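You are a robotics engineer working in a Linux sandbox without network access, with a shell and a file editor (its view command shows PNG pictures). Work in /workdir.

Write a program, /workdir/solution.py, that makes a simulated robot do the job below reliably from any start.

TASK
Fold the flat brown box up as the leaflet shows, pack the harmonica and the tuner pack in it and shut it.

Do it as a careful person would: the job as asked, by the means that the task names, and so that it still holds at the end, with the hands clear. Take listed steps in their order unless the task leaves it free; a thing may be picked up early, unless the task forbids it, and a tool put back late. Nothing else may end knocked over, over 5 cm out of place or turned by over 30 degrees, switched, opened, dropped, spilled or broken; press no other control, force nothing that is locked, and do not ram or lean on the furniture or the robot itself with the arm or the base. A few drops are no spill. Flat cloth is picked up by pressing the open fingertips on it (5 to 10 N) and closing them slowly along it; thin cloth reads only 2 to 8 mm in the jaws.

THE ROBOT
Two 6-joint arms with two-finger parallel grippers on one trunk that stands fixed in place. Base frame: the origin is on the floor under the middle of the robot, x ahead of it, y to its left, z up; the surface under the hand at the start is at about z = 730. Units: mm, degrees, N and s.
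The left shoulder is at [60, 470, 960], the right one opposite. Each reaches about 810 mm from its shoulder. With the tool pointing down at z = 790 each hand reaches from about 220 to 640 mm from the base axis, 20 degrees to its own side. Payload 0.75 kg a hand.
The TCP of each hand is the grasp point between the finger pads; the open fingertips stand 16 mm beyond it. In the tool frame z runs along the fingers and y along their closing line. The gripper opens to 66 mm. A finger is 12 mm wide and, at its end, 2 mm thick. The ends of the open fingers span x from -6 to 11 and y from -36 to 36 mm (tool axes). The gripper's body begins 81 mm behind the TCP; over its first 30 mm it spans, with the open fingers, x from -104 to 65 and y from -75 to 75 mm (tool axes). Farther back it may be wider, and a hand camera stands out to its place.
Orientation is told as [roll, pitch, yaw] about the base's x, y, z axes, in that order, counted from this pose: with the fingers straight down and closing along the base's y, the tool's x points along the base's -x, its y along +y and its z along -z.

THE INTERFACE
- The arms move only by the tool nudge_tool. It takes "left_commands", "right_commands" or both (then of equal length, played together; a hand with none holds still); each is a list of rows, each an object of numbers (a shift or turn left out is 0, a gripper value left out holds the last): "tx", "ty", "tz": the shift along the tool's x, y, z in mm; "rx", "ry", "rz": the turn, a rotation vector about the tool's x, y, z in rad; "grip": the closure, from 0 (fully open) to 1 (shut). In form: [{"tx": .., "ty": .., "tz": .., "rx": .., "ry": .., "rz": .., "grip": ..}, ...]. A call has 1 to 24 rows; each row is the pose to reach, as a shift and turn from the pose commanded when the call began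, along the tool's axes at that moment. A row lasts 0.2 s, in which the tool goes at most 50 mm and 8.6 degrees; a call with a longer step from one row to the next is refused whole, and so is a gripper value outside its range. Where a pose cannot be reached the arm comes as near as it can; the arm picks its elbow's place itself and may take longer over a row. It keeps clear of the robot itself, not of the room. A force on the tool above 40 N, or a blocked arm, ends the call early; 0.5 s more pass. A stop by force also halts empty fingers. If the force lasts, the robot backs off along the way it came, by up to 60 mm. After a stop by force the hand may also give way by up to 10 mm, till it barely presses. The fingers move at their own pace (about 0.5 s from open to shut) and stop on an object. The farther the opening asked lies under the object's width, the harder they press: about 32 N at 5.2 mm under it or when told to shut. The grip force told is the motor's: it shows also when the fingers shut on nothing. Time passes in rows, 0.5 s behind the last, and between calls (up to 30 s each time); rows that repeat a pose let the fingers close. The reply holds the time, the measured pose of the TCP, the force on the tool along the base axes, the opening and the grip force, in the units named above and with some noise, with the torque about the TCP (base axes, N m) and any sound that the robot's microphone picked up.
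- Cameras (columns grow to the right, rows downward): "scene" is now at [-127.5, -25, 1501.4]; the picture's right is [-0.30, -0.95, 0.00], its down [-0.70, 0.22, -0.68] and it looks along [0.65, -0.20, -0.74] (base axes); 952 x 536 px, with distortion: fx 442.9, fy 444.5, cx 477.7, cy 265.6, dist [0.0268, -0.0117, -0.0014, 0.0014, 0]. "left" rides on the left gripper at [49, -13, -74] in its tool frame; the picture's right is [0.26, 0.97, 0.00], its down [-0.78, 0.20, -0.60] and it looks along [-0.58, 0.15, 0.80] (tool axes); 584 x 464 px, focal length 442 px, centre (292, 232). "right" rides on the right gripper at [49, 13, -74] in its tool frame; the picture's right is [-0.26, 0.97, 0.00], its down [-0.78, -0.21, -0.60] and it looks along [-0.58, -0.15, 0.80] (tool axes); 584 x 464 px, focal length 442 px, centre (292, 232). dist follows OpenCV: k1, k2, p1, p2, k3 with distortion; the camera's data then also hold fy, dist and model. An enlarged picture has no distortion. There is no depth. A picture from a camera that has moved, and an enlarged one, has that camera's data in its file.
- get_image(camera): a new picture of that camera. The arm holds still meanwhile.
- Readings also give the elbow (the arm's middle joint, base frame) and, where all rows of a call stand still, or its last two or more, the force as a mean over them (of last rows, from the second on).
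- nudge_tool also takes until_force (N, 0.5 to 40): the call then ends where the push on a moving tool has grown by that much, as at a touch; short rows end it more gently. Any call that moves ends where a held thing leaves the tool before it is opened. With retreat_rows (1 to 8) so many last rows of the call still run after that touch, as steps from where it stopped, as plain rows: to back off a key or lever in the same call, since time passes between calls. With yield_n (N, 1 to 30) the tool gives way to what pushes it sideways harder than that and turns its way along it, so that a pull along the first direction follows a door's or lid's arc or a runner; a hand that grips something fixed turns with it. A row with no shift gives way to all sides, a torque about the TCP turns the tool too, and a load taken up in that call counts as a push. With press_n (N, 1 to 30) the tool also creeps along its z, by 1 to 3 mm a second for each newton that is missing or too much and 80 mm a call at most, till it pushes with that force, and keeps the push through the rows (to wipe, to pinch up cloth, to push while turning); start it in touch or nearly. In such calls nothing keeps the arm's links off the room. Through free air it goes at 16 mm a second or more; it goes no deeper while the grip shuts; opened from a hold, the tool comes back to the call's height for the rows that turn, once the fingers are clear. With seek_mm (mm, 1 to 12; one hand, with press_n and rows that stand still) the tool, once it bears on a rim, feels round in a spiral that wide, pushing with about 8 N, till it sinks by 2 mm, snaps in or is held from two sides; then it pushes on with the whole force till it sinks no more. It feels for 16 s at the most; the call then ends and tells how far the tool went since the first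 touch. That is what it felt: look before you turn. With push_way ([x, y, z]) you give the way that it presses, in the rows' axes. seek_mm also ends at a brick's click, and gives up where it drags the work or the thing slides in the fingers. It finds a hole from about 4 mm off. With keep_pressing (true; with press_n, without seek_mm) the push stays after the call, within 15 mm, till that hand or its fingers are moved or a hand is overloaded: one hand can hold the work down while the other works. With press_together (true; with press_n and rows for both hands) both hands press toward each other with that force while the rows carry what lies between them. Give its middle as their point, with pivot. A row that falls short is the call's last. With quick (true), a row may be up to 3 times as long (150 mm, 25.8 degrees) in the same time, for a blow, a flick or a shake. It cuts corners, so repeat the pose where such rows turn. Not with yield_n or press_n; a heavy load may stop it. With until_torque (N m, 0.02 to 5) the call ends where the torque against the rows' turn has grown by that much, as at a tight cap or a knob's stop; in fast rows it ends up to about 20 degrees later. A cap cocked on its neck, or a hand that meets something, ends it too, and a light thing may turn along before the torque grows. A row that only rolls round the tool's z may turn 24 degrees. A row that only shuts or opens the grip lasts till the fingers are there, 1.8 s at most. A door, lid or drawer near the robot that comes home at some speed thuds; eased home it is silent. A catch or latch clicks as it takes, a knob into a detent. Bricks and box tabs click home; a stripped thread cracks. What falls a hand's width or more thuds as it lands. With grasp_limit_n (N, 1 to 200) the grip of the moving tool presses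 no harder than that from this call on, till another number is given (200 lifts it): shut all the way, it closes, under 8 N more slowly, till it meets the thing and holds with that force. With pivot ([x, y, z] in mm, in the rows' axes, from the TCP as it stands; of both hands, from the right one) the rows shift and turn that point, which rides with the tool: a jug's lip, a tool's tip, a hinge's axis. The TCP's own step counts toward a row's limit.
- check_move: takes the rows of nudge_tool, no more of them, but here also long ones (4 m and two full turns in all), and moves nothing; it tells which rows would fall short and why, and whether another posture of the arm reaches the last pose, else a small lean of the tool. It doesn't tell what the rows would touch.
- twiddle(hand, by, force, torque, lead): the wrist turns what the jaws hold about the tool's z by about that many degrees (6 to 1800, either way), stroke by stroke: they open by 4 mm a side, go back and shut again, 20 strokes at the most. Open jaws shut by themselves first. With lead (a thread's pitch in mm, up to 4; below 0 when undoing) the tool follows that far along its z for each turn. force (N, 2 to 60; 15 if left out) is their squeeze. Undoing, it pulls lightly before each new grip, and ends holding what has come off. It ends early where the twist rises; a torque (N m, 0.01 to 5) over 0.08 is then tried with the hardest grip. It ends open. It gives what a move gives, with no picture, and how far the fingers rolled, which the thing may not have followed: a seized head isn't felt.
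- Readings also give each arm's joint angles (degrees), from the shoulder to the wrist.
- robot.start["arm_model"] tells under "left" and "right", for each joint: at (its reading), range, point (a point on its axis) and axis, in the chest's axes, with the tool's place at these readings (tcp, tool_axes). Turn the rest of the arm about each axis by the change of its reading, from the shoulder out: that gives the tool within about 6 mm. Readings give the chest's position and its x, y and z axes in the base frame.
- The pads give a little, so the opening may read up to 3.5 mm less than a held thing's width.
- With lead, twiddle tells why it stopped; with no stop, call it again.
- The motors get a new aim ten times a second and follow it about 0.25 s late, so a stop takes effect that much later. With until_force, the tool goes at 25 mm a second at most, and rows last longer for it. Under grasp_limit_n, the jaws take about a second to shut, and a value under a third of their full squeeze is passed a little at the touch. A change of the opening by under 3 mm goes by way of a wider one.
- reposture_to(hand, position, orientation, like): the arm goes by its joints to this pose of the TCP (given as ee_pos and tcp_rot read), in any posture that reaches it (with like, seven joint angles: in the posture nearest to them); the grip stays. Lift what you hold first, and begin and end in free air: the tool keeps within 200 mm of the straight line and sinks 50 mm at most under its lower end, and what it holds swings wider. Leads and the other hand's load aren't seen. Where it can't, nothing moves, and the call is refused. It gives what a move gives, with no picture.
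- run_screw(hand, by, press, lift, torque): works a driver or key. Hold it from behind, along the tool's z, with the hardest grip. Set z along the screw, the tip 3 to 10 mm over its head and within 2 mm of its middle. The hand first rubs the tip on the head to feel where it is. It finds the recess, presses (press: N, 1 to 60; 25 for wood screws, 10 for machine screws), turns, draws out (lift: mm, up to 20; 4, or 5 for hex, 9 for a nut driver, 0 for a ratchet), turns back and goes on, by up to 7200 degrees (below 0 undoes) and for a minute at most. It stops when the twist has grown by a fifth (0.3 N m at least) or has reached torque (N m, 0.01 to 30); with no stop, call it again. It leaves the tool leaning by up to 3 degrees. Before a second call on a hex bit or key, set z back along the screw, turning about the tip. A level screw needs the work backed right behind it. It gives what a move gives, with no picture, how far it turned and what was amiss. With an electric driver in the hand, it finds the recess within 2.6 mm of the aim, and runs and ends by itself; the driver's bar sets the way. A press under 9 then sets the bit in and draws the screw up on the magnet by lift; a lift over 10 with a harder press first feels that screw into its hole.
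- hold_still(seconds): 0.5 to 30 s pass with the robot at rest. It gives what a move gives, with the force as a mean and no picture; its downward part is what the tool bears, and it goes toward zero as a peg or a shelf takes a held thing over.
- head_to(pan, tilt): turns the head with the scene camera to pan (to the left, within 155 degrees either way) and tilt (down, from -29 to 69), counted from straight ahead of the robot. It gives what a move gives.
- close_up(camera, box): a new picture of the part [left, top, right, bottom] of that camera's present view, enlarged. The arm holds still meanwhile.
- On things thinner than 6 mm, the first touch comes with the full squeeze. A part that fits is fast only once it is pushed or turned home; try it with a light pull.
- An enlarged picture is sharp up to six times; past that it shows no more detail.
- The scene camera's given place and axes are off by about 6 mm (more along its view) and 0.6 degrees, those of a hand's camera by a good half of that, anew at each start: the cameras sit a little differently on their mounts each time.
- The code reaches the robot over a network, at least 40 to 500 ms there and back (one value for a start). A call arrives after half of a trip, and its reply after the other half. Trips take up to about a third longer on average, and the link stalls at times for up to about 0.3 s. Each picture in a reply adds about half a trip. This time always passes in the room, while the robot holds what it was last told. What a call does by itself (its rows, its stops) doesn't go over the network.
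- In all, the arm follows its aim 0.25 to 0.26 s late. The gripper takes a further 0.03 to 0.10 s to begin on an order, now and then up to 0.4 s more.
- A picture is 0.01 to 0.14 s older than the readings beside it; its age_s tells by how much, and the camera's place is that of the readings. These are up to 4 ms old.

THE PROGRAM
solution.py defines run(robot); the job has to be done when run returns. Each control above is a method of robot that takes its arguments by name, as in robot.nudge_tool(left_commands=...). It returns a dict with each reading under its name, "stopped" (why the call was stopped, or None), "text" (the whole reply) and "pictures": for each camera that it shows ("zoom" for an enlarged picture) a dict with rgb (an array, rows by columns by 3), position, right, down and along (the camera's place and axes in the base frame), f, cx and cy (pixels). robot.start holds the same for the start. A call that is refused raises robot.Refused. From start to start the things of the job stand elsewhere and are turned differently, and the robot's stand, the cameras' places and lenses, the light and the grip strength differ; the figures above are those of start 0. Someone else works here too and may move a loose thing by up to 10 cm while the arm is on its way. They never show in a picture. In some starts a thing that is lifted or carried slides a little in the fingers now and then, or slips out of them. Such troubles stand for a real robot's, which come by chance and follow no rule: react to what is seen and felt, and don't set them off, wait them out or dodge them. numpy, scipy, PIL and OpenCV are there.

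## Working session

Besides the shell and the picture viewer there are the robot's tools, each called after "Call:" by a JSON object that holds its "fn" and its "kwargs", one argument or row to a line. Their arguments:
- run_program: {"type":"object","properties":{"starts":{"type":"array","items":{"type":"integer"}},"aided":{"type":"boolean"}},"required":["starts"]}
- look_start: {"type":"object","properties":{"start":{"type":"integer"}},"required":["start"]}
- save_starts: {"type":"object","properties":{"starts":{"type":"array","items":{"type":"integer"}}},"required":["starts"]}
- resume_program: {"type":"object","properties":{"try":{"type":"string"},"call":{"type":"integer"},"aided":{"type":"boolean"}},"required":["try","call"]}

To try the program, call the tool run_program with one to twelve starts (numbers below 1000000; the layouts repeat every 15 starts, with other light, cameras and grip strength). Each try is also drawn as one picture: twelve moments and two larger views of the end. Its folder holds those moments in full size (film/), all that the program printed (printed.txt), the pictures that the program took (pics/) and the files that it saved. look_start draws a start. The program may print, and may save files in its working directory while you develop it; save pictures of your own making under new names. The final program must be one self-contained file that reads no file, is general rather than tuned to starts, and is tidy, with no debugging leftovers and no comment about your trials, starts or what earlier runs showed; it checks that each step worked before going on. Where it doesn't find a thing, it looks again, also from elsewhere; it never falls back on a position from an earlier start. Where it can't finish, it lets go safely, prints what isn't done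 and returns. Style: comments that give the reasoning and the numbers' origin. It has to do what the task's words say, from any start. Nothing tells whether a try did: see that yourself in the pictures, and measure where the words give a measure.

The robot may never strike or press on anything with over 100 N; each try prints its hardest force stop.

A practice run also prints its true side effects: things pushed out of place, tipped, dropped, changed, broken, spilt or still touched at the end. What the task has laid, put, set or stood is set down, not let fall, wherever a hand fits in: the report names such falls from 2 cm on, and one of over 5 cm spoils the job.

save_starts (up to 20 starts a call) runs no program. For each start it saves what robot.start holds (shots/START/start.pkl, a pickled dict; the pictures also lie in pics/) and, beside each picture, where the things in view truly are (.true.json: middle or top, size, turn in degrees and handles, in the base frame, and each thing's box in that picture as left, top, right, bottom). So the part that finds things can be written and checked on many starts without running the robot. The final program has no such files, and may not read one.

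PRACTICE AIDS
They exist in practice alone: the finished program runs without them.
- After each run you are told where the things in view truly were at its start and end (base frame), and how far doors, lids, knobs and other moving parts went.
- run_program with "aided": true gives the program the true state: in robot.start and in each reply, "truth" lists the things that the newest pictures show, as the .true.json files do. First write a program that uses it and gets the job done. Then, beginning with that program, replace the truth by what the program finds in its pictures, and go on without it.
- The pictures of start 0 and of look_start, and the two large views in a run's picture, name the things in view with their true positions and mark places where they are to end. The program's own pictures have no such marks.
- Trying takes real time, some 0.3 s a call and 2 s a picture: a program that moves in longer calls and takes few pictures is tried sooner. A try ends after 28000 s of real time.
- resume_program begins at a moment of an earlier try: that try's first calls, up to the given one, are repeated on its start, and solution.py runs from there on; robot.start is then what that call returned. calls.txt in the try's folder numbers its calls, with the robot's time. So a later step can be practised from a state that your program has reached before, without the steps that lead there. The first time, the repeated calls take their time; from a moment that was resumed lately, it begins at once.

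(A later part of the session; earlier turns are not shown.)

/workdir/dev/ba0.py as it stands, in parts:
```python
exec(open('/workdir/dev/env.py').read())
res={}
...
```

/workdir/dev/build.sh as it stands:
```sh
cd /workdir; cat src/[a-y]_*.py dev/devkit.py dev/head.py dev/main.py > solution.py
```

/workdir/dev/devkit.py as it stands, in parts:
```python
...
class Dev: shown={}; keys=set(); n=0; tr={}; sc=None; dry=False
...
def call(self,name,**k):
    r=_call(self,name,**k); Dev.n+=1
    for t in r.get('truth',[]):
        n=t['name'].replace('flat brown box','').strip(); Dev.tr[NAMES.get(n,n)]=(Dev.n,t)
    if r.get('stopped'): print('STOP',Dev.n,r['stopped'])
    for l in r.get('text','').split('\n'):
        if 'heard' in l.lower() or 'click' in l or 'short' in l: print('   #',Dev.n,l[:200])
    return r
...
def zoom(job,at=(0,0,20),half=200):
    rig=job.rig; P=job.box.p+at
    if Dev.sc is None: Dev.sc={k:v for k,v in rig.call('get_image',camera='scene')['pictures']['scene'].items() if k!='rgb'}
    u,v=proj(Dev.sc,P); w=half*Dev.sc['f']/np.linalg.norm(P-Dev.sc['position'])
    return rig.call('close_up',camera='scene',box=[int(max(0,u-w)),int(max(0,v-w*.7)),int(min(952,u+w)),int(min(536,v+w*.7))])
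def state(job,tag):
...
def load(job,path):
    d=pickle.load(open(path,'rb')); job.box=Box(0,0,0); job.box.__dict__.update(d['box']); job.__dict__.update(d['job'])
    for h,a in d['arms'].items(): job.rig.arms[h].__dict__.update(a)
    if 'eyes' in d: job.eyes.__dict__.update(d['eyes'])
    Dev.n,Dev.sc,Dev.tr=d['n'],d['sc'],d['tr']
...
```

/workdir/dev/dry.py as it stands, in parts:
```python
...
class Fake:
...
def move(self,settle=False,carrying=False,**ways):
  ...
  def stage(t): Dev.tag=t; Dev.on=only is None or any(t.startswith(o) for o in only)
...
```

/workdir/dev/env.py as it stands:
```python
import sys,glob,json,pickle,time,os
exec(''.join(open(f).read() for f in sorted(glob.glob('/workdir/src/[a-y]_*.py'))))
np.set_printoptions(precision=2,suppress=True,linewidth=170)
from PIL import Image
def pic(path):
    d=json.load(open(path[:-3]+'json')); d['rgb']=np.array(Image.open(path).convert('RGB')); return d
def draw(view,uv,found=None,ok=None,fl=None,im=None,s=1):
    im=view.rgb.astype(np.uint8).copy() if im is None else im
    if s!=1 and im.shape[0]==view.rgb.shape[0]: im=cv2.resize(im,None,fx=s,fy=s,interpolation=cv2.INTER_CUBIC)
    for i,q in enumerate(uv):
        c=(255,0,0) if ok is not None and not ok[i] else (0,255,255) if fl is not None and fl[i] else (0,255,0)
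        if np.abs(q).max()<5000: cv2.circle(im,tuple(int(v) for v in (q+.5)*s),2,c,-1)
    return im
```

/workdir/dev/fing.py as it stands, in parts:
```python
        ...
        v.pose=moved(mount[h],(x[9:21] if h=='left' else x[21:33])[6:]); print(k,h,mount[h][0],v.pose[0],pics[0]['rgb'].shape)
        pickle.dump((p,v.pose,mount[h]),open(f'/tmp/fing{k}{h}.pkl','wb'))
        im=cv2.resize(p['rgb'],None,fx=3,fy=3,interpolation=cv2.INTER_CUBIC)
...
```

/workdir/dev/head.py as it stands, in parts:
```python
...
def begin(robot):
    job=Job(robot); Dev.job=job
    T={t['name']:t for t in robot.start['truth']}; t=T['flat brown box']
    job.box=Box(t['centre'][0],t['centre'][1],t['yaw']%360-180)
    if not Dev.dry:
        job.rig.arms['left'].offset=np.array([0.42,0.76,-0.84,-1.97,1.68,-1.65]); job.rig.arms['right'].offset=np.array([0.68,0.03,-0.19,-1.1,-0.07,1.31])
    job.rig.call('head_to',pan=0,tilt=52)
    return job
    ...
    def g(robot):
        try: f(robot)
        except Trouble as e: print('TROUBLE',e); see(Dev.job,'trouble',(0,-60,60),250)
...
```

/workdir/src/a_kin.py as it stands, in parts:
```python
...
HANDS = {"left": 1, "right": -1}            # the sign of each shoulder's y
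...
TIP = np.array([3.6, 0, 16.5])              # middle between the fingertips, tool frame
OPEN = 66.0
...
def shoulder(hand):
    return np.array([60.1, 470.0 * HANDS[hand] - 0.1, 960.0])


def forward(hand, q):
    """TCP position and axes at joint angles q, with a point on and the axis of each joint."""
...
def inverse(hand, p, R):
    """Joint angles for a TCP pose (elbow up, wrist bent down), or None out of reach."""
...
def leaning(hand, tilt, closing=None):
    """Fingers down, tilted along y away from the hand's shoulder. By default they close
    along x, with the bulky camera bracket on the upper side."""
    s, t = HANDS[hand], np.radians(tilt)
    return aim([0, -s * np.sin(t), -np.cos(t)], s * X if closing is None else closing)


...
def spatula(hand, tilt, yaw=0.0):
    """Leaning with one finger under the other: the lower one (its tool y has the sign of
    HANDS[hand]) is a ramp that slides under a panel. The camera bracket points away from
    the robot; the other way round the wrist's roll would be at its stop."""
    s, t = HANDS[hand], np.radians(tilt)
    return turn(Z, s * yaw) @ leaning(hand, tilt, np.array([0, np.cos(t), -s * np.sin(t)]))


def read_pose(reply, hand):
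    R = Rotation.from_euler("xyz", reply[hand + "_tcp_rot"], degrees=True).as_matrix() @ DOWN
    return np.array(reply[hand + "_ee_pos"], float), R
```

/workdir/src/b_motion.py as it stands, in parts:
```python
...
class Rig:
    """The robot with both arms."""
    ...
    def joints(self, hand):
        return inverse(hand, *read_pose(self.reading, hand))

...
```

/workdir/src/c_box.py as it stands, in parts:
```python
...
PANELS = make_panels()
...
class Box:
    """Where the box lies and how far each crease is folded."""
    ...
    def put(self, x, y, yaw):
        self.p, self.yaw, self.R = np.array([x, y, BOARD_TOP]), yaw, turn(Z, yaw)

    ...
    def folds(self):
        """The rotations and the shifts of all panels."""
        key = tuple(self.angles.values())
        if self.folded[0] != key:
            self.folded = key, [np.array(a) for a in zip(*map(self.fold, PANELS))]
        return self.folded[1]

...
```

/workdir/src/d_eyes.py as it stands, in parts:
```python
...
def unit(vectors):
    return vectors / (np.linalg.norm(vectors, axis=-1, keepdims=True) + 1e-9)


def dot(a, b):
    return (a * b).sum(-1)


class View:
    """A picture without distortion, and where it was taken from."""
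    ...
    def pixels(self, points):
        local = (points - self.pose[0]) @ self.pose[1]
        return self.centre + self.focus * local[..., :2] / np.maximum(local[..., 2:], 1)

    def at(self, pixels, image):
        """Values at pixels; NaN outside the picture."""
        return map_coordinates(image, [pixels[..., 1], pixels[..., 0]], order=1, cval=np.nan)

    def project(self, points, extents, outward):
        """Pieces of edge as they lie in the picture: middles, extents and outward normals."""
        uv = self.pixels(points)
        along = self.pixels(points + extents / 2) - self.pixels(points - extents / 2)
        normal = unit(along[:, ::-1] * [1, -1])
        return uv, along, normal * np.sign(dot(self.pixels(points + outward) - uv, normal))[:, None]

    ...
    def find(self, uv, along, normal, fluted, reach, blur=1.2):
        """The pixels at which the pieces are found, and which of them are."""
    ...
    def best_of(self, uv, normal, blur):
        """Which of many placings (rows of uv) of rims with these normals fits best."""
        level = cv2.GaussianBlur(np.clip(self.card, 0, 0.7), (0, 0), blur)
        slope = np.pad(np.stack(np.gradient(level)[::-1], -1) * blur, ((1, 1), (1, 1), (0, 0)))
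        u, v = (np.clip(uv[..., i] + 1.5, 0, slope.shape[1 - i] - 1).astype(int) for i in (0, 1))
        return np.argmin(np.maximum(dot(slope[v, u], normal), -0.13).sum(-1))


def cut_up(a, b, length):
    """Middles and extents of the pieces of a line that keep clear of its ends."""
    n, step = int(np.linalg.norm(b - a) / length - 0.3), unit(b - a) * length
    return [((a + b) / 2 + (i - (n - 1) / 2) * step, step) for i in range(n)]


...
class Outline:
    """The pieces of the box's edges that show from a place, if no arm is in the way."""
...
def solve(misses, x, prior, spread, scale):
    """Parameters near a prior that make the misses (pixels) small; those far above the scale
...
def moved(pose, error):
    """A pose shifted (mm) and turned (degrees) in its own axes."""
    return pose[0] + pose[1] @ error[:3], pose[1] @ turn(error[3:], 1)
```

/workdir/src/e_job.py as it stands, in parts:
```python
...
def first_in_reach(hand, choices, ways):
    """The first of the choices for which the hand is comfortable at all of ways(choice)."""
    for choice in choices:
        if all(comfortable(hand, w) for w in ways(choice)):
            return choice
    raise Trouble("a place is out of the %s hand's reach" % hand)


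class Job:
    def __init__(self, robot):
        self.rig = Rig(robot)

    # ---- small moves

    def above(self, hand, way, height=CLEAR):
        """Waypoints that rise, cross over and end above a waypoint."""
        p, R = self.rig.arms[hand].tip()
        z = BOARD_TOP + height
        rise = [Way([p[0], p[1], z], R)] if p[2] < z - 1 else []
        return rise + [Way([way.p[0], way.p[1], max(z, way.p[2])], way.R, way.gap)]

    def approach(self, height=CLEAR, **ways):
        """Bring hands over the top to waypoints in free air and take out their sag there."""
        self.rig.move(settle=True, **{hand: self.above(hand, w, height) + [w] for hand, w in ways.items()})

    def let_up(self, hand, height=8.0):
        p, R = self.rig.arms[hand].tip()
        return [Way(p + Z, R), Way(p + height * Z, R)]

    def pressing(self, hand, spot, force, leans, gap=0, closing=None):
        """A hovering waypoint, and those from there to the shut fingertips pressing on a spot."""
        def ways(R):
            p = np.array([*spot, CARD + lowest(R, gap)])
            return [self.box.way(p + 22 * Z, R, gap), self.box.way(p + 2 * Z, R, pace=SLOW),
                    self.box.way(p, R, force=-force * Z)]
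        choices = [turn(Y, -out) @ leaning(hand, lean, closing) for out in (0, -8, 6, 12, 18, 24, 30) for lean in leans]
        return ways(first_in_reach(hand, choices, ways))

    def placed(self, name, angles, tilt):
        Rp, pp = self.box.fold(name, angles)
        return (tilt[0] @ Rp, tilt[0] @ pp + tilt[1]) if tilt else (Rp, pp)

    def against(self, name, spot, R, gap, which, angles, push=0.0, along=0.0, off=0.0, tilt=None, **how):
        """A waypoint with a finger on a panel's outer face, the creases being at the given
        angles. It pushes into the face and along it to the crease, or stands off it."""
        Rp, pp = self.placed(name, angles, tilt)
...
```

View /workdir/pics/m.png

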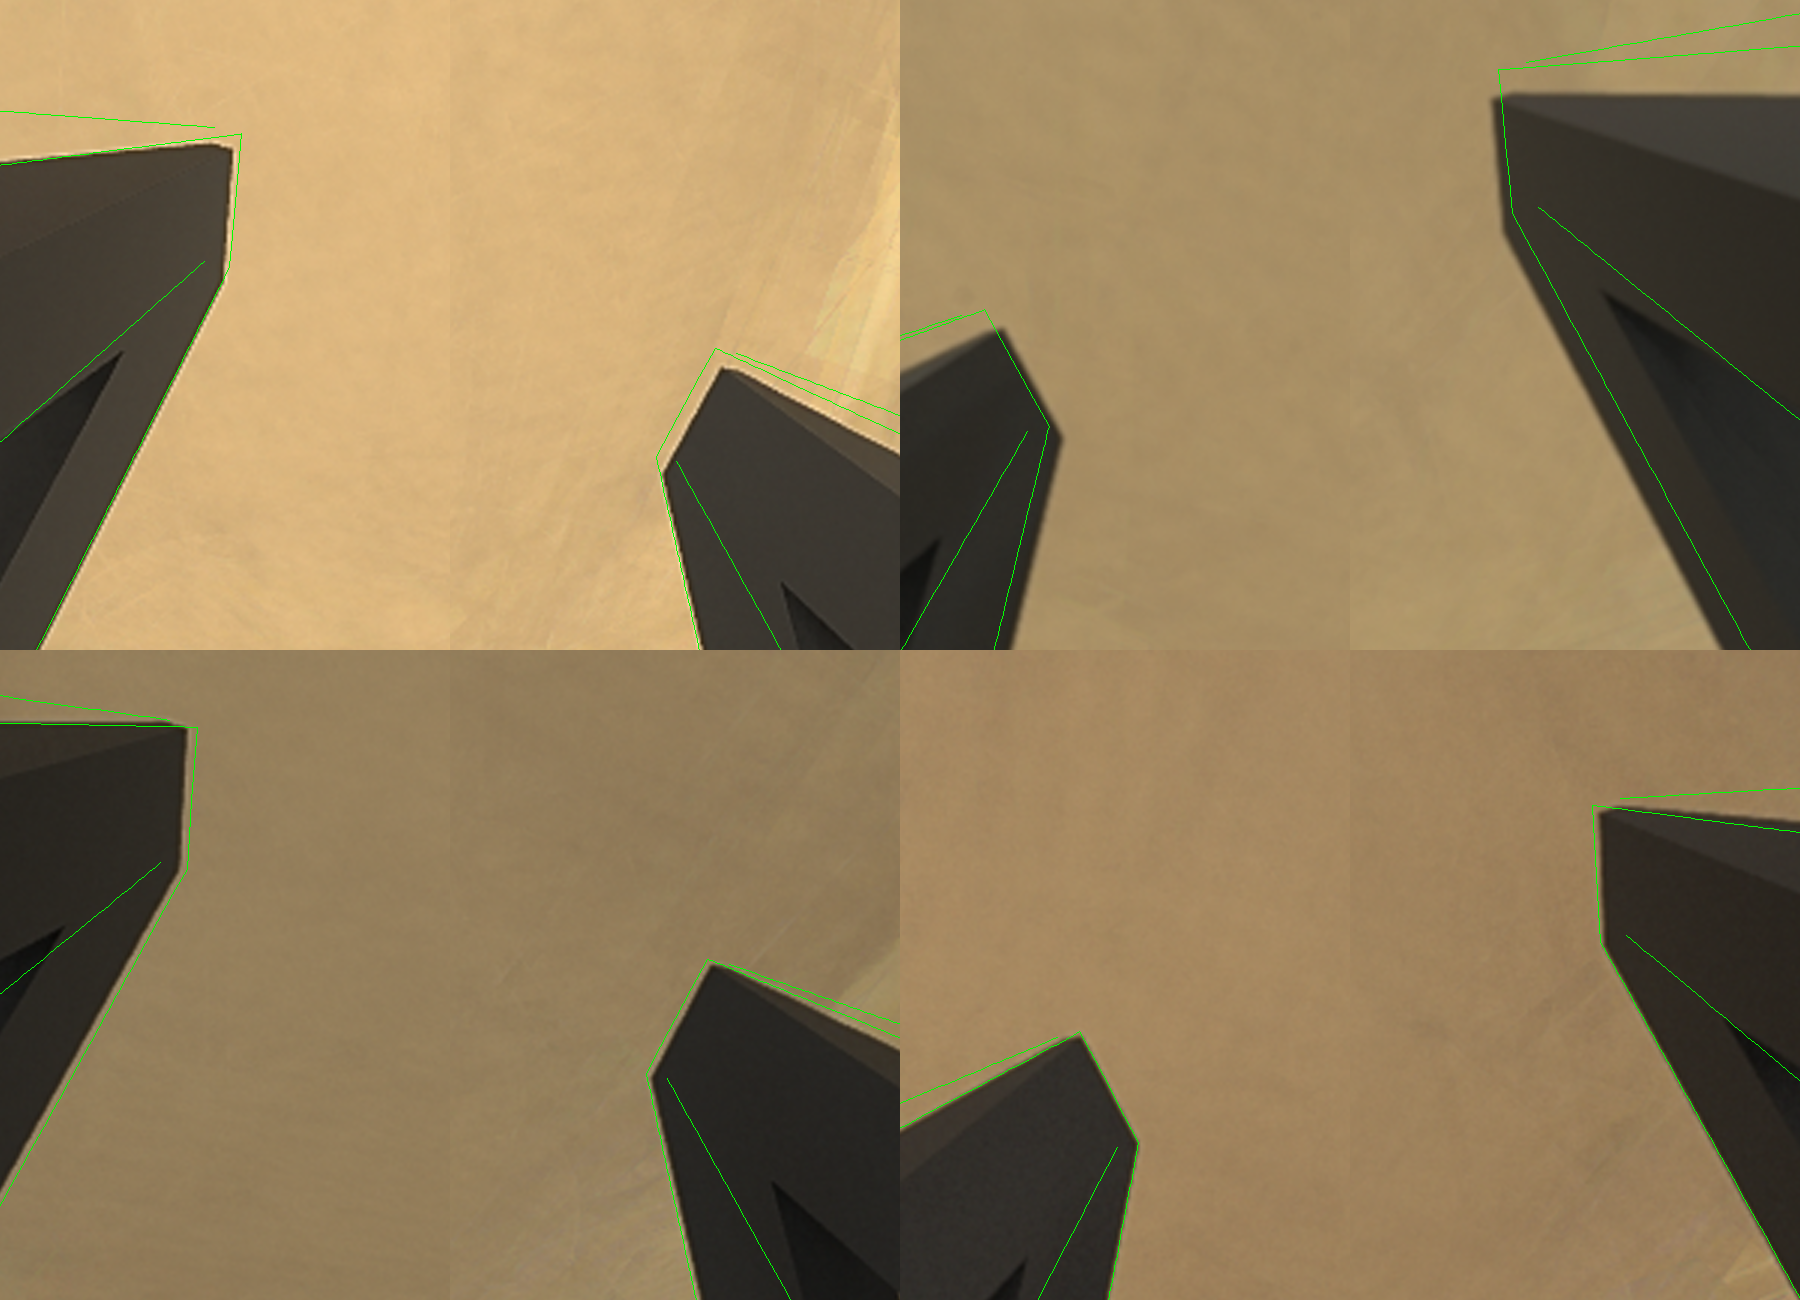

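```bash
cd /workdir && cat > dev/fing2.py <<'E'
exec(open('/workdir/dev/env.py').read())
V=[]
for k in (0,4):
    for h in HANDS:
        p,pose,m=pickle.load(open(f'/tmp/fing{k}{h}.pkl','rb')); v=View(p); v.he=pose; v.pose=pose; V.append(v)
def pieces(g):
    out=[]
    for w in(1,-1):
        a,b=TIP+[-5.1+g[0],w*(33+g[5]),g[6]],TIP+[5.1+g[1],w*(33+g[5]),g[6]]
        a2=a+[0,w*g[4],0]
        for p,q,o in((a,b,-Z+w*Y),(b,b+np.array([.298+g[2],w*.107,-1])*28,-X+w*Y),(a2,a2+np.array([-.376+g[3],w*.15,-1])*22,X)):
            t=np.linspace(.2,.8,4) if q is b else np.linspace(.12,.95,7)
            out+=[(p+(q-p)*s,unit(q-p)*2.5,o) for s in t]
    return [np.array(a) for a in zip(*out)]
x=np.zeros(31); sp=np.r_[[1,1,.05,.1,1,.3,1],([1]*3+[.1]*3)*4]
def place(x):
    for i,v in enumerate(V): v.pose=moved(v.he,x[7+6*i:13+6*i])
for reach in(14,8,4,2):
    place(x); obs=[]
    for v in V:
        uv,al,n=v.project(*pieces(x)); e,ok=v.find(uv,al,n,np.zeros(len(uv),bool),reach); obs.append((e,n,ok))
    def misses(x):
        place(x); P=pieces(x)[0]; return np.concatenate([dot(v.pixels(P)-e,n)[ok] for v,(e,n,ok) in zip(V,obs)])
    x=solve(misses,x,0*x,sp,reach/3); m=misses(x); print(len(m),np.std(m),x[:7])
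print(x[7:].reshape(4,6)); print(m.round(1)[:36])
for v in V: print(v.pose[0])
E
python3 dev/fing2.py
```

```text
141 0.8131434031242635 [ 1.82 -0.79 -0.   -0.07 -1.46  0.19 -0.39]
144 0.9425775486776552 [ 1.83 -0.76 -0.01 -0.08 -1.36  0.22 -0.33]
144 1.1328058844682602 [ 1.45 -0.68 -0.01 -0.07 -1.15  0.2  -0.39]
135 0.8719093386197827 [ 0.86 -0.56 -0.01 -0.07 -0.81  0.15 -0.49]
[[-0.07 -0.83  1.45 -0.   -0.   -0.04]
 [ 0.   -0.12 -2.57  0.02 -0.03  0.03]
 [-0.05  0.32  1.33  0.01  0.02 -0.07]
 [ 0.06  0.52  0.35 -0.01 -0.01 -0.01]]
[-0.1 -0.1 -0.1 -0.1  0.3  0.2  0.1 -0.3 -0.3 -0.8 -0.8 -0.1  0.2  0.1 -0.  -0.1 -0.3 -0.3  0.1  0.1 -0.   0.   1.9  2.9  3.5 -1.6 -1.1 -0.7 -0.4  0.   0.4  0.4  0.3
  0.2  0.1  0.1]
[ 46.1  -15.82 -71.88]
[ 41.6   15.96 -73.85]
[ 41.36 -12.49 -71.45]
[ 46.53  10.79 -69.34]
```

```bash
cd /workdir && sed -i 's/,(a2,a2+np.array(\[-.376+g\[3\],w\*.15,-1\])\*22,X)):/):/; s/np.linspace(.2,.8,4) if q is b/np.linspace(.3,.85,5) if q is b/; s/w\*.107,-1/w*(.107+g[3]),-1/' dev/fing2.py && python3 dev/fing2.py
```

```text
92 0.2882547774615757 [ 0.04 -0.36 -0.05  0.2  -0.    0.1  -0.6 ]
95 0.19538161842322685 [ 0.   -0.29 -0.08  0.29  0.    0.1  -0.59]
92 0.22080914412295027 [-0.   -0.3  -0.08  0.28 -0.    0.11 -0.57]
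92 0.2859872935679472 [-0.   -0.3  -0.08  0.27  0.    0.11 -0.57]
[[-0.04 -0.67  1.5   0.03  0.02 -0.14]
 [-0.13 -0.36 -2.73  0.   -0.02  0.04]
 [ 0.05  0.1   1.24  0.    0.02 -0.11]
 [-0.04  0.34  0.3  -0.01  0.   -0.02]]
[-0.3 -0.3 -0.3 -0.3 -0.2 -0.6 -0.6 -0.7 -0.8 -0.9 -1.   0.2  0.1  0.  -0.   0.   0.2  0.3  0.3  0.3  0.4  0.4  0.4  0.4  0.3  0.2  0.1  0.1  0.3  0.3  0.2  0.1  0.
 -0.  -0.4  0.1]
[ 45.96 -15.76 -71.94]
[ 41.9   15.91 -73.84]
[ 41.61 -12.45 -71.38]
[ 46.73  10.74 -69.27]
```

```bash
cd /workdir && cat >> src/d_eyes.py <<'E'


def finger_rims():
    """Pieces of the open fingers' ends and near edges as a hand's camera sees them (tool
    frame, measured in pictures). Here the dark side is the inner one."""
    pieces = []
    for w in (1, -1):
        corner = TIP + [4.8, w * 33.1, -0.6]
        for line, inward in ((-8.4 * X, w * Y - Z), (np.array([5.3, w * 8.9, -24]), w * Y - X)):
            pieces += [(*piece, inward) for piece in cut_up(corner, corner + line, np.linalg.norm(line) / 6.5)]
    return [np.array(a) for a in zip(*pieces)]


def grid(*axes):
    return np.stack(np.meshgrid(*axes), -1).reshape(-1, len(axes))


class Eyes:
    """The three cameras, and what they tell of the box."""

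    def __init__(self, rig):
        self.rig, self.mounts = rig, {}
        self.errors = {camera: np.zeros(6) for camera in ("scene", *HANDS)}
        rig.call("head_to", pan=0, tilt=52)
        self.whole = View(rig.call("get_image", camera="scene")["pictures"]["scene"])

    def aimed(self, view):
        """The view, with its pose set by the present calibration."""
        pose = view.given
        if view.camera in HANDS:
            view.tool = p, R = forward(view.camera, view.joints + self.rig.arms[view.camera].offset)[:2]
            pose = p + R @ self.mounts[view.camera][0], R @ self.mounts[view.camera][1]
        view.pose = moved(pose, self.errors[view.camera])
        return view

    def scene(self, points, margin=40):
        """An enlarged picture that shows the points and a margin (mm) round them."""
        uv = self.whole.pixels(np.concatenate([points + margin * X + margin * Y, points - margin * X - margin * Y]))
        size = self.whole.card.shape[::-1]
        box = np.r_[np.clip(uv.min(0), 0, size), np.clip(uv.max(0), 0, size)].astype(int).tolist()
        view = View(self.rig.call("close_up", camera="scene", box=box)["pictures"]["zoom"])
        view.camera = "scene"
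        return self.aimed(view)

    def around(self, box, margin=40):
        R, p = box.folds()
        corners = np.concatenate([np.c_[panel[3], np.zeros(len(panel[3]))] @ R[k].T + p[k]
                                  for k, panel in enumerate(PANELS.values())])
        return self.scene(box.p + corners @ box.R.T, margin)

    def hand(self, hand):
        """A picture from a hand at rest. The camera's given place tells the joints' angles."""
        view = View(self.rig.call("get_image", camera=hand)["pictures"][hand])
        if hand not in self.mounts:
            p, R = read_pose(self.rig.reading, hand)
            self.mounts[hand] = R.T @ (view.given[0] - p), R.T @ view.given[1]
        R = view.given[1] @ self.mounts[hand][1].T
        view.camera, view.joints = hand, inverse(hand, view.given[0] - R @ self.mounts[hand][0], R)
        return self.aimed(view)

    def search(self, view, box, names, shift, spin_by):
        """Put the box where its rims fit best, within a shift (mm) and a turn (degrees)."""
        points, extents, outward = (a[::2] for a in Outline(box, view.pose[0], names, False).pieces(box))
        normal, steps = view.project(points, extents, outward)[2], np.arange(-shift, shift + 1, 8.0)
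        tries = grid(steps, steps, np.arange(-spin_by, spin_by + 1, 3.0))
        arm, angle = points - box.p, np.radians(tries[:, 2:])[..., None]
        placed = (points + arm * [1, 1, 0] * (np.cos(angle) - 1) + np.cross(Z, arm) * np.sin(angle)
                  + (tries * [1, 1, 0])[:, None])
        dx, dy, by = tries[view.best_of(view.pixels(placed), normal, 5 * view.scale(box.p))]
        box.put(box.p[0] + dx, box.p[1] + dy, box.yaw + by)

    def fit(self, view, box, names, free=(), fixed=False):
        """Refine the box's pose, unless it is fixed, and the angles of the free creases, on
        the edges of the named panels. Returns how many pieces of edge bear that out."""
        def place(x):
            box.put(*x[:3])
            box.angles.update(zip(free, x[3:]))

        def misses(x):
            place(x)
            return dot(view.pixels(outline.pieces(box)[0]) - found, normal)[seen]

        x = prior = np.array([*box.p[:2], box.yaw, *(box.angles[name] for name in free)])
        spread, scale = np.r_[np.array([5, 5, 2.5]) * (0.002 if fixed else 1), [6] * len(free)], view.scale(box.p)
        for reach in (9, 5, 2.5, 2):
            outline = Outline(box, view.pose[0], names)
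            uv, along, normal = view.project(*outline.pieces(box))
            found, seen = view.find(uv, along, normal, outline.fluted, reach * scale, 0.8 * scale)
            x = solve(misses, x, prior, spread, reach * scale / 4)
            place(x)
        return int((np.abs(misses(x)) < 0.9 * scale).sum())

    def calibrate(self, box, views):
        """The arms' joint offsets, the cameras' errors and the flat blank's pose that explain
        all pictures of it. The fingers in a hand's pictures tie its camera to the tool.
        Returns the share of edges that agree, for the camera that does worst."""
        rims = finger_rims()

        def place(x):
            box.put(*x[:3])
            self.errors["scene"] = x[3:9]
            for hand, (offset, error) in zip(HANDS, x[9:].reshape(2, 2, 6)):
                self.rig.arms[hand].offset, self.errors[hand] = offset, error
            for view in views:
                self.aimed(view)

        def in_base(view, on_hand, pieces):
            p, R = view.tool if on_hand else (box.p, box.R)
            return p + pieces[0] @ R.T, pieces[1] @ R.T, pieces[2] @ R.T

        def misses(x, cameras=self.errors):
            place(x)
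            return np.concatenate([dot(view.pixels(in_base(view, on_hand, pieces)[0]) - found, normal)[seen]
                                   for view, on_hand, pieces, normal, found, seen in matches if view.camera in cameras])

        # The spreads are the errors that the robot's description owns up to.
        x = prior = np.r_[box.p[:2], box.yaw, np.zeros(30)]
        spread = np.r_[20, 20, 2, 6, 6, 9, [0.6] * 3, ([1.2] * 6 + [3.5] * 3 + [0.35] * 3) * 2]
        shifts = np.arange(-72, 73, 6)
        for step, reach in enumerate((12, 8, 4, 2.5)):
            place(x)
            matches = []
            for view in views:
                blank = Outline(box, view.pose[0], flutes=False).flat
                for on_hand, pieces in [(False, blank)] + [(True, rims)] * (view.camera in HANDS):
                    uv, along, normal = view.project(*in_base(view, on_hand, pieces))
                    if step == 0 and view.camera in HANDS:
                        tries = grid(shifts / 2, shifts / 2, [0]) if on_hand else grid(shifts, shifts, np.radians([-5, -2.5, 0, 2.5, 5]))
                        placed = uv + tries[:, None, :2] + tries[:, 2:, None] * (uv - view.centre)[:, ::-1] * [-1, 1]
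                        uv = placed[view.best_of(placed, normal, 5)]
                    matches.append((view, on_hand, pieces, normal, *view.find(uv, along, normal, np.zeros(len(uv), bool), reach)))
            x = solve(misses, x, prior, spread, reach / 4)
        self.matches = matches
        return min(np.mean(np.abs(misses(x, [camera])) < 1.5) for camera in self.errors)
E
python3 - <<'E'
s=open('/workdir/src/d_eyes.py').read()
s=s.replace('''    def at(self, pixels, image):''','''    def scale(self, point):
        """Pixels to the millimetre at a point."""
        return self.focus[0] / np.linalg.norm(point - self.pose[0])

    def at(self, pixels, image):''')
open('/workdir/src/d_eyes.py','w').write(s)
s=open('/workdir/src/e_job.py').read()
s=s.replace('''        self.rig = Rig(robot)

''','''        self.rig = Rig(robot)

    # ---- finding the blank

    def gaze(self, hand, spot, R):
        """A waypoint from which a hand's camera looks at a spot of the blank, from as near to
        that as the arm reaches."""
        sight = R @ [-0.58, 0.15 * HANDS[hand], 0.80]
        tip = np.array([*spot, 0]) + sight * 125 / sight[2] - 25 * R[:, 0]
        ways = [self.box.way(tip, R, OPEN) for _ in range(12)]
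        for i, way in enumerate(ways):
            way.p[0] = np.clip(way.p[0], 300, 470)
            way.p[:2] += unit(shoulder(hand) - way.p)[:2] * 15 * i
        return first_in_reach(hand, ways, lambda way: [way])

    def survey(self):
        """Find the blank, then look at it with both hands in their working postures and so
        measure how far the arms and cameras are from where they are read."""
        self.eyes = eyes = Eyes(self.rig)
        self.box = box = Box(420, 30, 0)
        view = eyes.around(box, 110)
        eyes.search(view, box, PANELS, 144, 15)
        print("blank", eyes.fit(view, box, PANELS), box.p, box.yaw)
        views = []
        for left, right in ((((70, 130), spatula("left", 35)), ((70, -270), spatula("right", 40))),
                            (((-80, 130), leaning("left", 25, -X)), ((-70, -160), leaning("right", 8))),
                            (((60, 110), spatula("left", 0)), ((80, -150), spatula("right", 10))),
                            (((-70, 110), leaning("left", 12)), ((-80, -270), leaning("right", 25, X)))):
            self.rig.move(settle=True, left=[self.gaze("left", *left)], right=[self.gaze("right", *right)])
            views += [eyes.hand(hand) for hand in HANDS]
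        views.append(eyes.around(box))
        print("agree", eyes.calibrate(box, views))
        return views

''',1)
open('/workdir/src/e_job.py','w').write(s)
E
cat > dev/main.py <<'E'
def run(robot):
    job=Job(robot); Dev.job=job
    pics=[]
    if not Dev.dry:
        _V=View.__init__
        def init(s,p): _V(s,p); s.raw=p
        View.__init__=init
    views=job.survey(); print('t',job.rig.reading['t']); n=len(views); eyes=job.eyes
    print(job.box.p,job.box.yaw,eyes.errors,[a.offset for a in job.rig.arms.values()],eyes.mounts)
    r=job.rig.call('hold_still',seconds=.5)
    for h,v in zip(HANDS,views[-3:]): print(h,'creep',job.rig.joints(h)-v.joints)
    def low(h,s,R):
        w=job.gaze(h,s,R); w.p[2]-=50; return w
    for l,r in ((((-90,60),leaning('left',25)),((-90,-270),leaning('right',40,X))),(((90,40),leaning('left',20)),((90,-270),spatula('right',50))),(((90,140),spatula('left',42)),((90,-130),spatula('right',30))),
                (((90,140),spatula('left',10)),((-90,-130),leaning('right',25))),(((-90,120),leaning('left',20,-X)),((90,-130),leaning('right',15)))):
        job.rig.move(settle=True,left=[low('left',*l)],right=[low('right',*r)]); views+=[eyes.hand(h) for h in HANDS]
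    pickle.dump((n,eyes.mounts,[(v.camera,getattr(v,'joints',None),v.raw) for v in views],(job.box.p,job.box.yaw)),open('views.pkl','wb'))
E
cat > dev/drymain.py <<'E'
def run(robot):
    job=begin(robot); stage('survey')
    for l,r in POSES: job.rig.move(left=[job.gaze('left',*l)],right=[job.gaze('right',*r)])
POSES=((((70, 130), spatula("left", 35)), ((70, -270), spatula("right", 40))),
                            (((-80, 130), leaning("left", 25, -X)), ((-70, -160), leaning("right", 8))),
                            (((60, 110), spatula("left", 0)), ((80, -150), spatula("right", 10))),
                            (((-70, 110), leaning("left", 12)), ((-80, -270), leaning("right", 25, X))))
E
sh dev/build.sh; python3 dev/dry.py 0,1,2,5,6,7,8,9,13
```

```text
layout 0 time 12
layout 1 time 13
layout 2 time 13
layout 5 time 12
layout 6 time 13
layout 7 time 12
layout 8 time 12
layout 9 time 12
layout 13 time 13
```

Call:
{"fn": "run_program", "kwargs": {
  "starts": [0,5,9],
  "aided": true
}}

```text
start 0: the program ran to its end; ended at 33 s after 32 calls; force stops 0; side effects: none; picture: runs/037_start0/film.png
truly, at the start (base frame, mm): flat brown box middle [451.0, -34.0, 739.0], turned -180.0 degrees; harmonica middle [517.0, 221.0, 748.0], turned 159.0 degrees; flat brown box inside top [451.0, -36.0, 741.0], turned -180.0 degrees; tuner pack middle [549.0, -430.0, 749.0], turned 180.0 degrees; flat brown box right lid wing middle [350.0, -249.0, 739.0], turned to 0.0 degrees (shut 90.0, open 0.0); flat brown box right back ear middle [339.0, -142.0, 739.0], turned to 0.0 degrees (shut 90.0, open 0.0); flat brown box lid middle [452.0, -245.0, 739.0], turned to 0.0 degrees (shut 90.0, open 0.0); flat brown box back wall middle [452.0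, -142.0, 739.0], turned to -0.0 degrees (shut 90.0, open 0.0); black work board middle [452.0, -112.0, 734.0], turned -90.0 degrees; flat brown box right side middle [338.0, -34.0, 739.0], turned to -0.0 degrees (shut 90.0, open 0.0); flat brown box lid flap middle [453.0, -344.0, 739.0], turned to 0.0 degrees (shut 90.0, open 0.0); flat brown box left lid wing middle [555.0, -248.0, 739.0], turned to 0.0 degrees (shut 90.0, open 0.0); flat brown box left back ear middle [565.0, -141.0, 739.0], turned to 0.0 degrees (shut 90.0, open 0.0); flat brown box right front ear middle [338.0, 73.0, 739.0], turned to -0.0 degrees (shut 90.0, open 0.0); flat brown box left side middle [564.0, -33.0, 739.0], turned to -0.0 degrees (shut 90.0, open 0.0); flat brown box front wall middle [451.0, 74.0, 739.0], turned to -0.0 degrees (shut 90.0, open 0.0)
truly, at the end (base frame, mm): flat brown box middle [451.0, -34.0, 739.0], turned -180.0 degrees; harmonica middle [517.0, 221.0, 748.0], turned 159.0 degrees; flat brown box inside top [451.0, -36.0, 741.0], turned -180.0 degrees; tuner pack middle [549.0, -430.0, 749.0], turned 180.0 degrees; flat brown box right front ear middle [338.0, 73.0, 739.0], turned to -0.0 degrees (shut 90.0, open 0.0); flat brown box front wall middle [451.0, 74.0, 739.0], turned to -0.0 degrees (shut 90.0, open 0.0); flat brown box lid flap middle [453.0, -344.0, 739.0], turned to 0.0 degrees (shut 90.0, open 0.0); flat brown box wall top middle [451.0, 104.0, 739.0], turned to -0.0 degrees (shut 90.0, open 0.0); flat brown box lid middle [452.0, -245.0, 739.0], turned to 0.0 degrees (shut 90.0, open 0.0); flat brown box inner wall middle [451.0, 134.0, 739.0], turned to -0.0 degrees (shut 90.0, open 0.0); flat brown box left lid wing middle [555.0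, -248.0, 739.0], turned to 0.0 degrees (shut 90.0, open 0.0); flat brown box right side middle [338.0, -34.0, 739.0], turned to -0.0 degrees (shut 90.0, open 0.0); flat brown box right lid wing middle [350.0, -249.0, 739.0], turned to 0.0 degrees (shut 90.0, open 0.0); flat brown box back wall middle [452.0, -142.0, 739.0], turned to -0.0 degrees (shut 90.0, open 0.0); flat brown box left front ear middle [564.0, 74.0, 739.0], turned to -0.0 degrees (shut 90.0, open 0.0); flat brown box left back ear middle [565.0, -141.0, 739.0], turned to 0.0 degrees (shut 90.0, open 0.0)
truly, parts that move: flat brown box right lid wing turns from 90 (shut) to 0 (open) degrees: 0 at the start, 0 to 0 on the way, 0 at the end; flat brown box right back ear turns from 90 (shut) to 0 (open) degrees: 0 at the start, 0 to 0 on the way, 0 at the end; flat brown box lid turns from 90 (shut) to 0 (open) degrees: 0 at the start, 0 to 0 on the way, 0 at the end; flat brown box back wall turns from 90 (shut) to 0 (open) degrees: -0 at the start, -0 to -0 on the way, -0 at the end; flat brown box right side turns from 90 (shut) to 0 (open) degrees: -0 at the start, -0 to -0 on the way, -0 at the end; flat brown box lid flap turns from 90 (shut) to 0 (open) degrees: 0 at the start, 0 to 0 on the way, 0 at the end; flat brown box left lid wing turns from 90 (shut) to 0 (open) degrees: 0 at the start, 0 to 0 on the way, 0 at the end; flat brown box left back ear turns from 90 (shut) to 0 (open) degrees: 0 at the start, 0 to 0 on the way, 0 at the end
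blank 95 [447.2 -49.4 738. ] 0.022935066750605602
agree 1.0
t 14.6
[449.8 -31.1 738. ] 0.7862009045626794 {'scene': array([-4.5, -0.4,  3.8,  0.1, -0.8, -0.6]), 'left': array([-2.7, -0.1,  3.3, -0.1, -0.1,  0.1]), 'right': array([4.8, 3.8, 2.6, 0.3, 0.1, 0.3])} [array([ 0.4,  0.4, -0.3, -1.9,  1.4, -1.3]), array([ 1.2,  0.8, -0.9, -1.5,  0.1,  1.3])] {'left': (array([ 48.4, -13.1, -74.7]), array([[ 0.3, -0.8, -0.6],
       [ 1. ,  0.2,  0.2],
       [ 0. , -0.6,  0.8]])), 'right': (array([ 48. ,  12.5, -73.6]), array([[-0.3, -0.8, -0.6],
       [ 1. , -0.2, -0.2],
       [-0. , -0.6,  0.8]]))}
left creep [-0.   0.  -0.1  0.2  0.2  0.1]
right creep [-0.1 -0.1  0.2  0.1 -0.1 -0.2]

start 5: the program ran to its end; ended at 33 s after 32 calls; force stops 0; side effects: none; picture: runs/037_start5/film.png
truly, at the start (base frame, mm): flat brown box middle [336.0, -36.0, 739.0], turned -179.0 degrees; harmonica middle [275.0, 256.0, 748.0], turned 76.0 degrees; flat brown box inside top [336.0, -37.0, 741.0], turned -179.0 degrees; tuner pack middle [362.0, -480.0, 749.0], turned 94.0 degrees; flat brown box front wall middle [334.0, 73.0, 739.0], turned to -0.0 degrees (shut 90.0, open 0.0); flat brown box wall top middle [333.0, 103.0, 739.0], turned to -0.0 degrees (shut 90.0, open 0.0); flat brown box inner wall middle [332.0, 132.0, 739.0], turned to -0.0 degrees (shut 90.0, open 0.0); flat brown box left front ear middle [447.0, 75.0, 739.0], turned to -0.0 degrees (shut 90.0, open 0.0); flat brown box right front ear middle [221.0, 69.0, 739.0], turned to -0.0 degrees (shut 90.0, open 0.0); flat brown box left side middle [450.0, -33.0, 739.0], turned to -0.0 degrees (shut 90.0, open 0.0); flat brown box right side middle [223.0, -38.0, 739.0], turned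 to -0.0 degrees (shut 90.0, open 0.0); black work board middle [338.0, -113.0, 734.0], turned -89.0 degrees; flat brown box lid flap middle [344.0, -345.0, 739.0], turned to 0.0 degrees (shut 90.0, open 0.0); flat brown box back wall middle [339.0, -144.0, 739.0], turned to -0.0 degrees (shut 90.0, open 0.0); flat brown box lid middle [342.0, -247.0, 739.0], turned to 0.0 degrees (shut 90.0, open 0.0); flat brown box left lid wing middle [444.0, -248.0, 739.0], turned to 0.0 degrees (shut 90.0, open 0.0)
truly, at the end (base frame, mm): flat brown box middle [336.0, -36.0, 739.0], turned -179.0 degrees; harmonica middle [275.0, 256.0, 748.0], turned 76.0 degrees; flat brown box inside top [336.0, -37.0, 741.0], turned -179.0 degrees; tuner pack middle [362.0, -480.0, 749.0], turned 94.0 degrees; flat brown box front wall middle [334.0, 73.0, 739.0], turned to -0.0 degrees (shut 90.0, open 0.0); flat brown box wall top middle [333.0, 103.0, 739.0], turned to -0.0 degrees (shut 90.0, open 0.0); flat brown box inner wall middle [332.0, 132.0, 739.0], turned to -0.0 degrees (shut 90.0, open 0.0); flat brown box left lid wing middle [444.0, -248.0, 739.0], turned to 0.0 degrees (shut 90.0, open 0.0); flat brown box lid flap middle [344.0, -345.0, 739.0], turned to 0.0 degrees (shut 90.0, open 0.0); flat brown box lid middle [342.0, -247.0, 739.0], turned to 0.0 degrees (shut 90.0, open 0.0); flat brown box right front ear middle [221.0, 69.0, 739.0], turned to -0.0 degrees (shut 90.0, open 0.0); flat brown box right side middle [223.0, -38.0, 739.0], turned to -0.0 degrees (shut 90.0, open 0.0); flat brown box left front ear middle [447.0, 75.0, 739.0], turned to -0.0 degrees (shut 90.0, open 0.0); flat brown box back wall middle [339.0, -144.0, 739.0], turned to -0.0 degrees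 (shut 90.0, open 0.0); flat brown box right lid wing middle [239.0, -253.0, 739.0], turned to 0.0 degrees (shut 90.0, open 0.0); flat brown box left back ear middle [452.0, -140.0, 739.0], turned to 0.0 degrees (shut 90.0, open 0.0)
truly, parts that move: flat brown box front wall turns from 90 (shut) to 0 (open) degrees: -0 at the start, -0 to -0 on the way, -0 at the end; flat brown box wall top turns from 90 (shut) to 0 (open) degrees: -0 at the start, -0 to -0 on the way, -0 at the end; flat brown box inner wall turns from 90 (shut) to 0 (open) degrees: -0 at the start, -0 to -0 on the way, -0 at the end; flat brown box left front ear turns from 90 (shut) to 0 (open) degrees: -0 at the start, -0 to -0 on the way, -0 at the end; flat brown box right front ear turns from 90 (shut) to 0 (open) degrees: -0 at the start, -0 to -0 on the way, -0 at the end; flat brown box left side turns from 90 (shut) to 0 (open) degrees: -0 at the start, -0 to -0 on the way, -0 at the end; flat brown box right side turns from 90 (shut) to 0 (open) degrees: -0 at the start, -0 to -0 on the way, -0 at the end; flat brown box lid flap turns from 90 (shut) to 0 (open) degrees: 0 at the start, 0 to 0 on the way, 0 at the end
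blank 80 [319.2 -25.  738. ] 0.6588315175850517
agree 0.9562289562289562
t 14.3
[334.  -36.9 738. ] 1.7328166311121729 {'scene': array([ 5.9, -4.4,  5.9,  0.4,  0.2, -0.8]), 'left': array([ 1.7, -2.9, -0.5, -0.2, -0.4, -0.3]), 'right': array([ 5.4,  0. , -2.3, -0.1, -0.6,  0.5])} [array([ 0.2, -0.3,  0.1,  1.4, -0. , -1.3]), array([ 1.2, -0.1,  0.3, -3.3, -0.6,  2.6])] {'left': (array([ 48.2, -13.3, -74.8]), array([[ 0.3, -0.8, -0.6],
       [ 1. ,  0.2,  0.2],
       [ 0. , -0.6,  0.8]])), 'right': (array([ 48.7,  12.3, -74.2]), array([[-0.3, -0.8, -0.6],
       [ 1. , -0.2, -0.2],
       [ 0. , -0.6,  0.8]]))}
left creep [ 0.2 -0.1  0.1 -0.1  0.1  0.4]
right creep [ 0.1 -0.1  0.  -0.1  0.2  0.3]

start 9: the program ran to its end; ended at 34 s after 32 calls; force stops 0; side effects: none; picture: runs/037_start9/film.png
truly, at the start (base frame, mm): flat brown box middle [445.0, 104.0, 739.0], turned -180.0 degrees; harmonica middle [436.0, 441.0, 748.0], turned -140.0 degrees; flat brown box inside top [445.0, 102.0, 741.0], turned -180.0 degrees; tuner pack middle [372.0, -299.0, 749.0], turned 132.0 degrees; flat brown box right lid wing middle [344.0, -111.0, 739.0], turned to 0.0 degrees (shut 90.0, open 0.0); flat brown box right back ear middle [333.0, -4.0, 739.0], turned to 0.0 degrees (shut 90.0, open 0.0); flat brown box lid middle [446.0, -107.0, 739.0], turned to 0.0 degrees (shut 90.0, open 0.0); flat brown box back wall middle [446.0, -4.0, 739.0], turned to -0.0 degrees (shut 90.0, open 0.0); flat brown box inner wall middle [444.0, 272.0, 739.0], turned to -0.0 degrees (shut 90.0, open 0.0); flat brown box wall top middle [445.0, 242.0, 739.0], turned to -0.0 degrees (shut 90.0, open 0.0); black work board middle [446.0, 26.0, 734.0],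 turned -90.0 degrees; flat brown box front wall middle [445.0, 212.0, 739.0], turned to -0.0 degrees (shut 90.0, open 0.0); flat brown box lid flap middle [447.0, -206.0, 739.0], turned to 0.0 degrees (shut 90.0, open 0.0); flat brown box right side middle [332.0, 103.0, 739.0], turned to -0.0 degrees (shut 90.0, open 0.0); flat brown box right front ear middle [332.0, 211.0, 739.0], turned to -0.0 degrees (shut 90.0, open 0.0); flat brown box left front ear middle [558.0, 212.0, 739.0], turned to -0.0 degrees (shut 90.0, open 0.0)
truly, at the end (base frame, mm): flat brown box middle [445.0, 104.0, 739.0], turned -180.0 degrees; harmonica middle [436.0, 441.0, 748.0], turned -140.0 degrees; flat brown box inside top [445.0, 102.0, 741.0], turned -180.0 degrees; tuner pack middle [372.0, -299.0, 749.0], turned 132.0 degrees; flat brown box right front ear middle [332.0, 211.0, 739.0], turned to -0.0 degrees (shut 90.0, open 0.0); flat brown box lid flap middle [447.0, -206.0, 739.0], turned to 0.0 degrees (shut 90.0, open 0.0); flat brown box front wall middle [445.0, 212.0, 739.0], turned to -0.0 degrees (shut 90.0, open 0.0); flat brown box lid middle [446.0, -107.0, 739.0], turned to 0.0 degrees (shut 90.0, open 0.0); flat brown box wall top middle [445.0, 242.0, 739.0], turned to -0.0 degrees (shut 90.0, open 0.0); flat brown box inner wall middle [444.0, 272.0, 739.0], turned to -0.0 degrees (shut 90.0, open 0.0); flat brown box left lid wing middle [549.0, -110.0, 739.0], turned to 0.0 degrees (shut 90.0, open 0.0); flat brown box right side middle [332.0, 103.0, 739.0], turned to -0.0 degrees (shut 90.0, open 0.0); flat brown box right lid wing middle [344.0, -111.0, 739.0], turned to 0.0 degrees (shut 90.0, open 0.0); flat brown box back wall middle [446.0,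 -4.0, 739.0], turned to -0.0 degrees (shut 90.0, open 0.0); flat brown box left front ear middle [558.0, 212.0, 739.0], turned to -0.0 degrees (shut 90.0, open 0.0); flat brown box left back ear middle [559.0, -3.0, 739.0], turned to 0.0 degrees (shut 90.0, open 0.0)
truly, parts that move: flat brown box right lid wing turns from 90 (shut) to 0 (open) degrees: 0 at the start, 0 to 0 on the way, 0 at the end; flat brown box right back ear turns from 90 (shut) to 0 (open) degrees: 0 at the start, 0 to 0 on the way, 0 at the end; flat brown box lid turns from 90 (shut) to 0 (open) degrees: 0 at the start, 0 to 0 on the way, 0 at the end; flat brown box back wall turns from 90 (shut) to 0 (open) degrees: -0 at the start, -0 to -0 on the way, -0 at the end; flat brown box inner wall turns from 90 (shut) to 0 (open) degrees: -0 at the start, -0 to -0 on the way, -0 at the end; flat brown box wall top turns from 90 (shut) to 0 (open) degrees: -0 at the start, -0 to -0 on the way, -0 at the end; flat brown box front wall turns from 90 (shut) to 0 (open) degrees: -0 at the start, -0 to -0 on the way, -0 at the end; flat brown box lid flap turns from 90 (shut) to 0 (open) degrees: 0 at the start, 0 to 0 on the way, 0 at the end
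blank 60 [436.5 109.1 738. ] -0.8909671345433601
agree 0.996031746031746
t 14.5
[444.4 103.7 738. ] 0.06177636269974717 {'scene': array([ -1.4,   6. , -13.7,   0.7,   0.6,  -0.7]), 'left': array([ 4.5, -2.1,  6.4,  0.4,  0.2, -0.5]), 'right': array([-1.6,  4. , -3.3,  0.3, -0.1,  0. ])} [array([ 1.6,  0.1,  0.1, -3.7, -1. , -0.9]), array([ 1.4,  0.2, -0. , -3.3, -0.7,  3.7])] {'left': (array([ 48.7, -12.9, -74.5]), array([[ 0.3, -0.8, -0.6],
       [ 1. ,  0.2,  0.2],
       [ 0. , -0.6,  0.8]])), 'right': (array([ 48.4,  13.3, -73.5]), array([[-0.3, -0.8, -0.6],
       [ 1. , -0.2, -0.2],
       [-0. , -0.6,  0.8]]))}
left creep [-0.1 -0.   0.1  0.1  0.1 -0.2]
right creep [ 0.  -0.1  0.3  0.2 -0.3  0. ]
```

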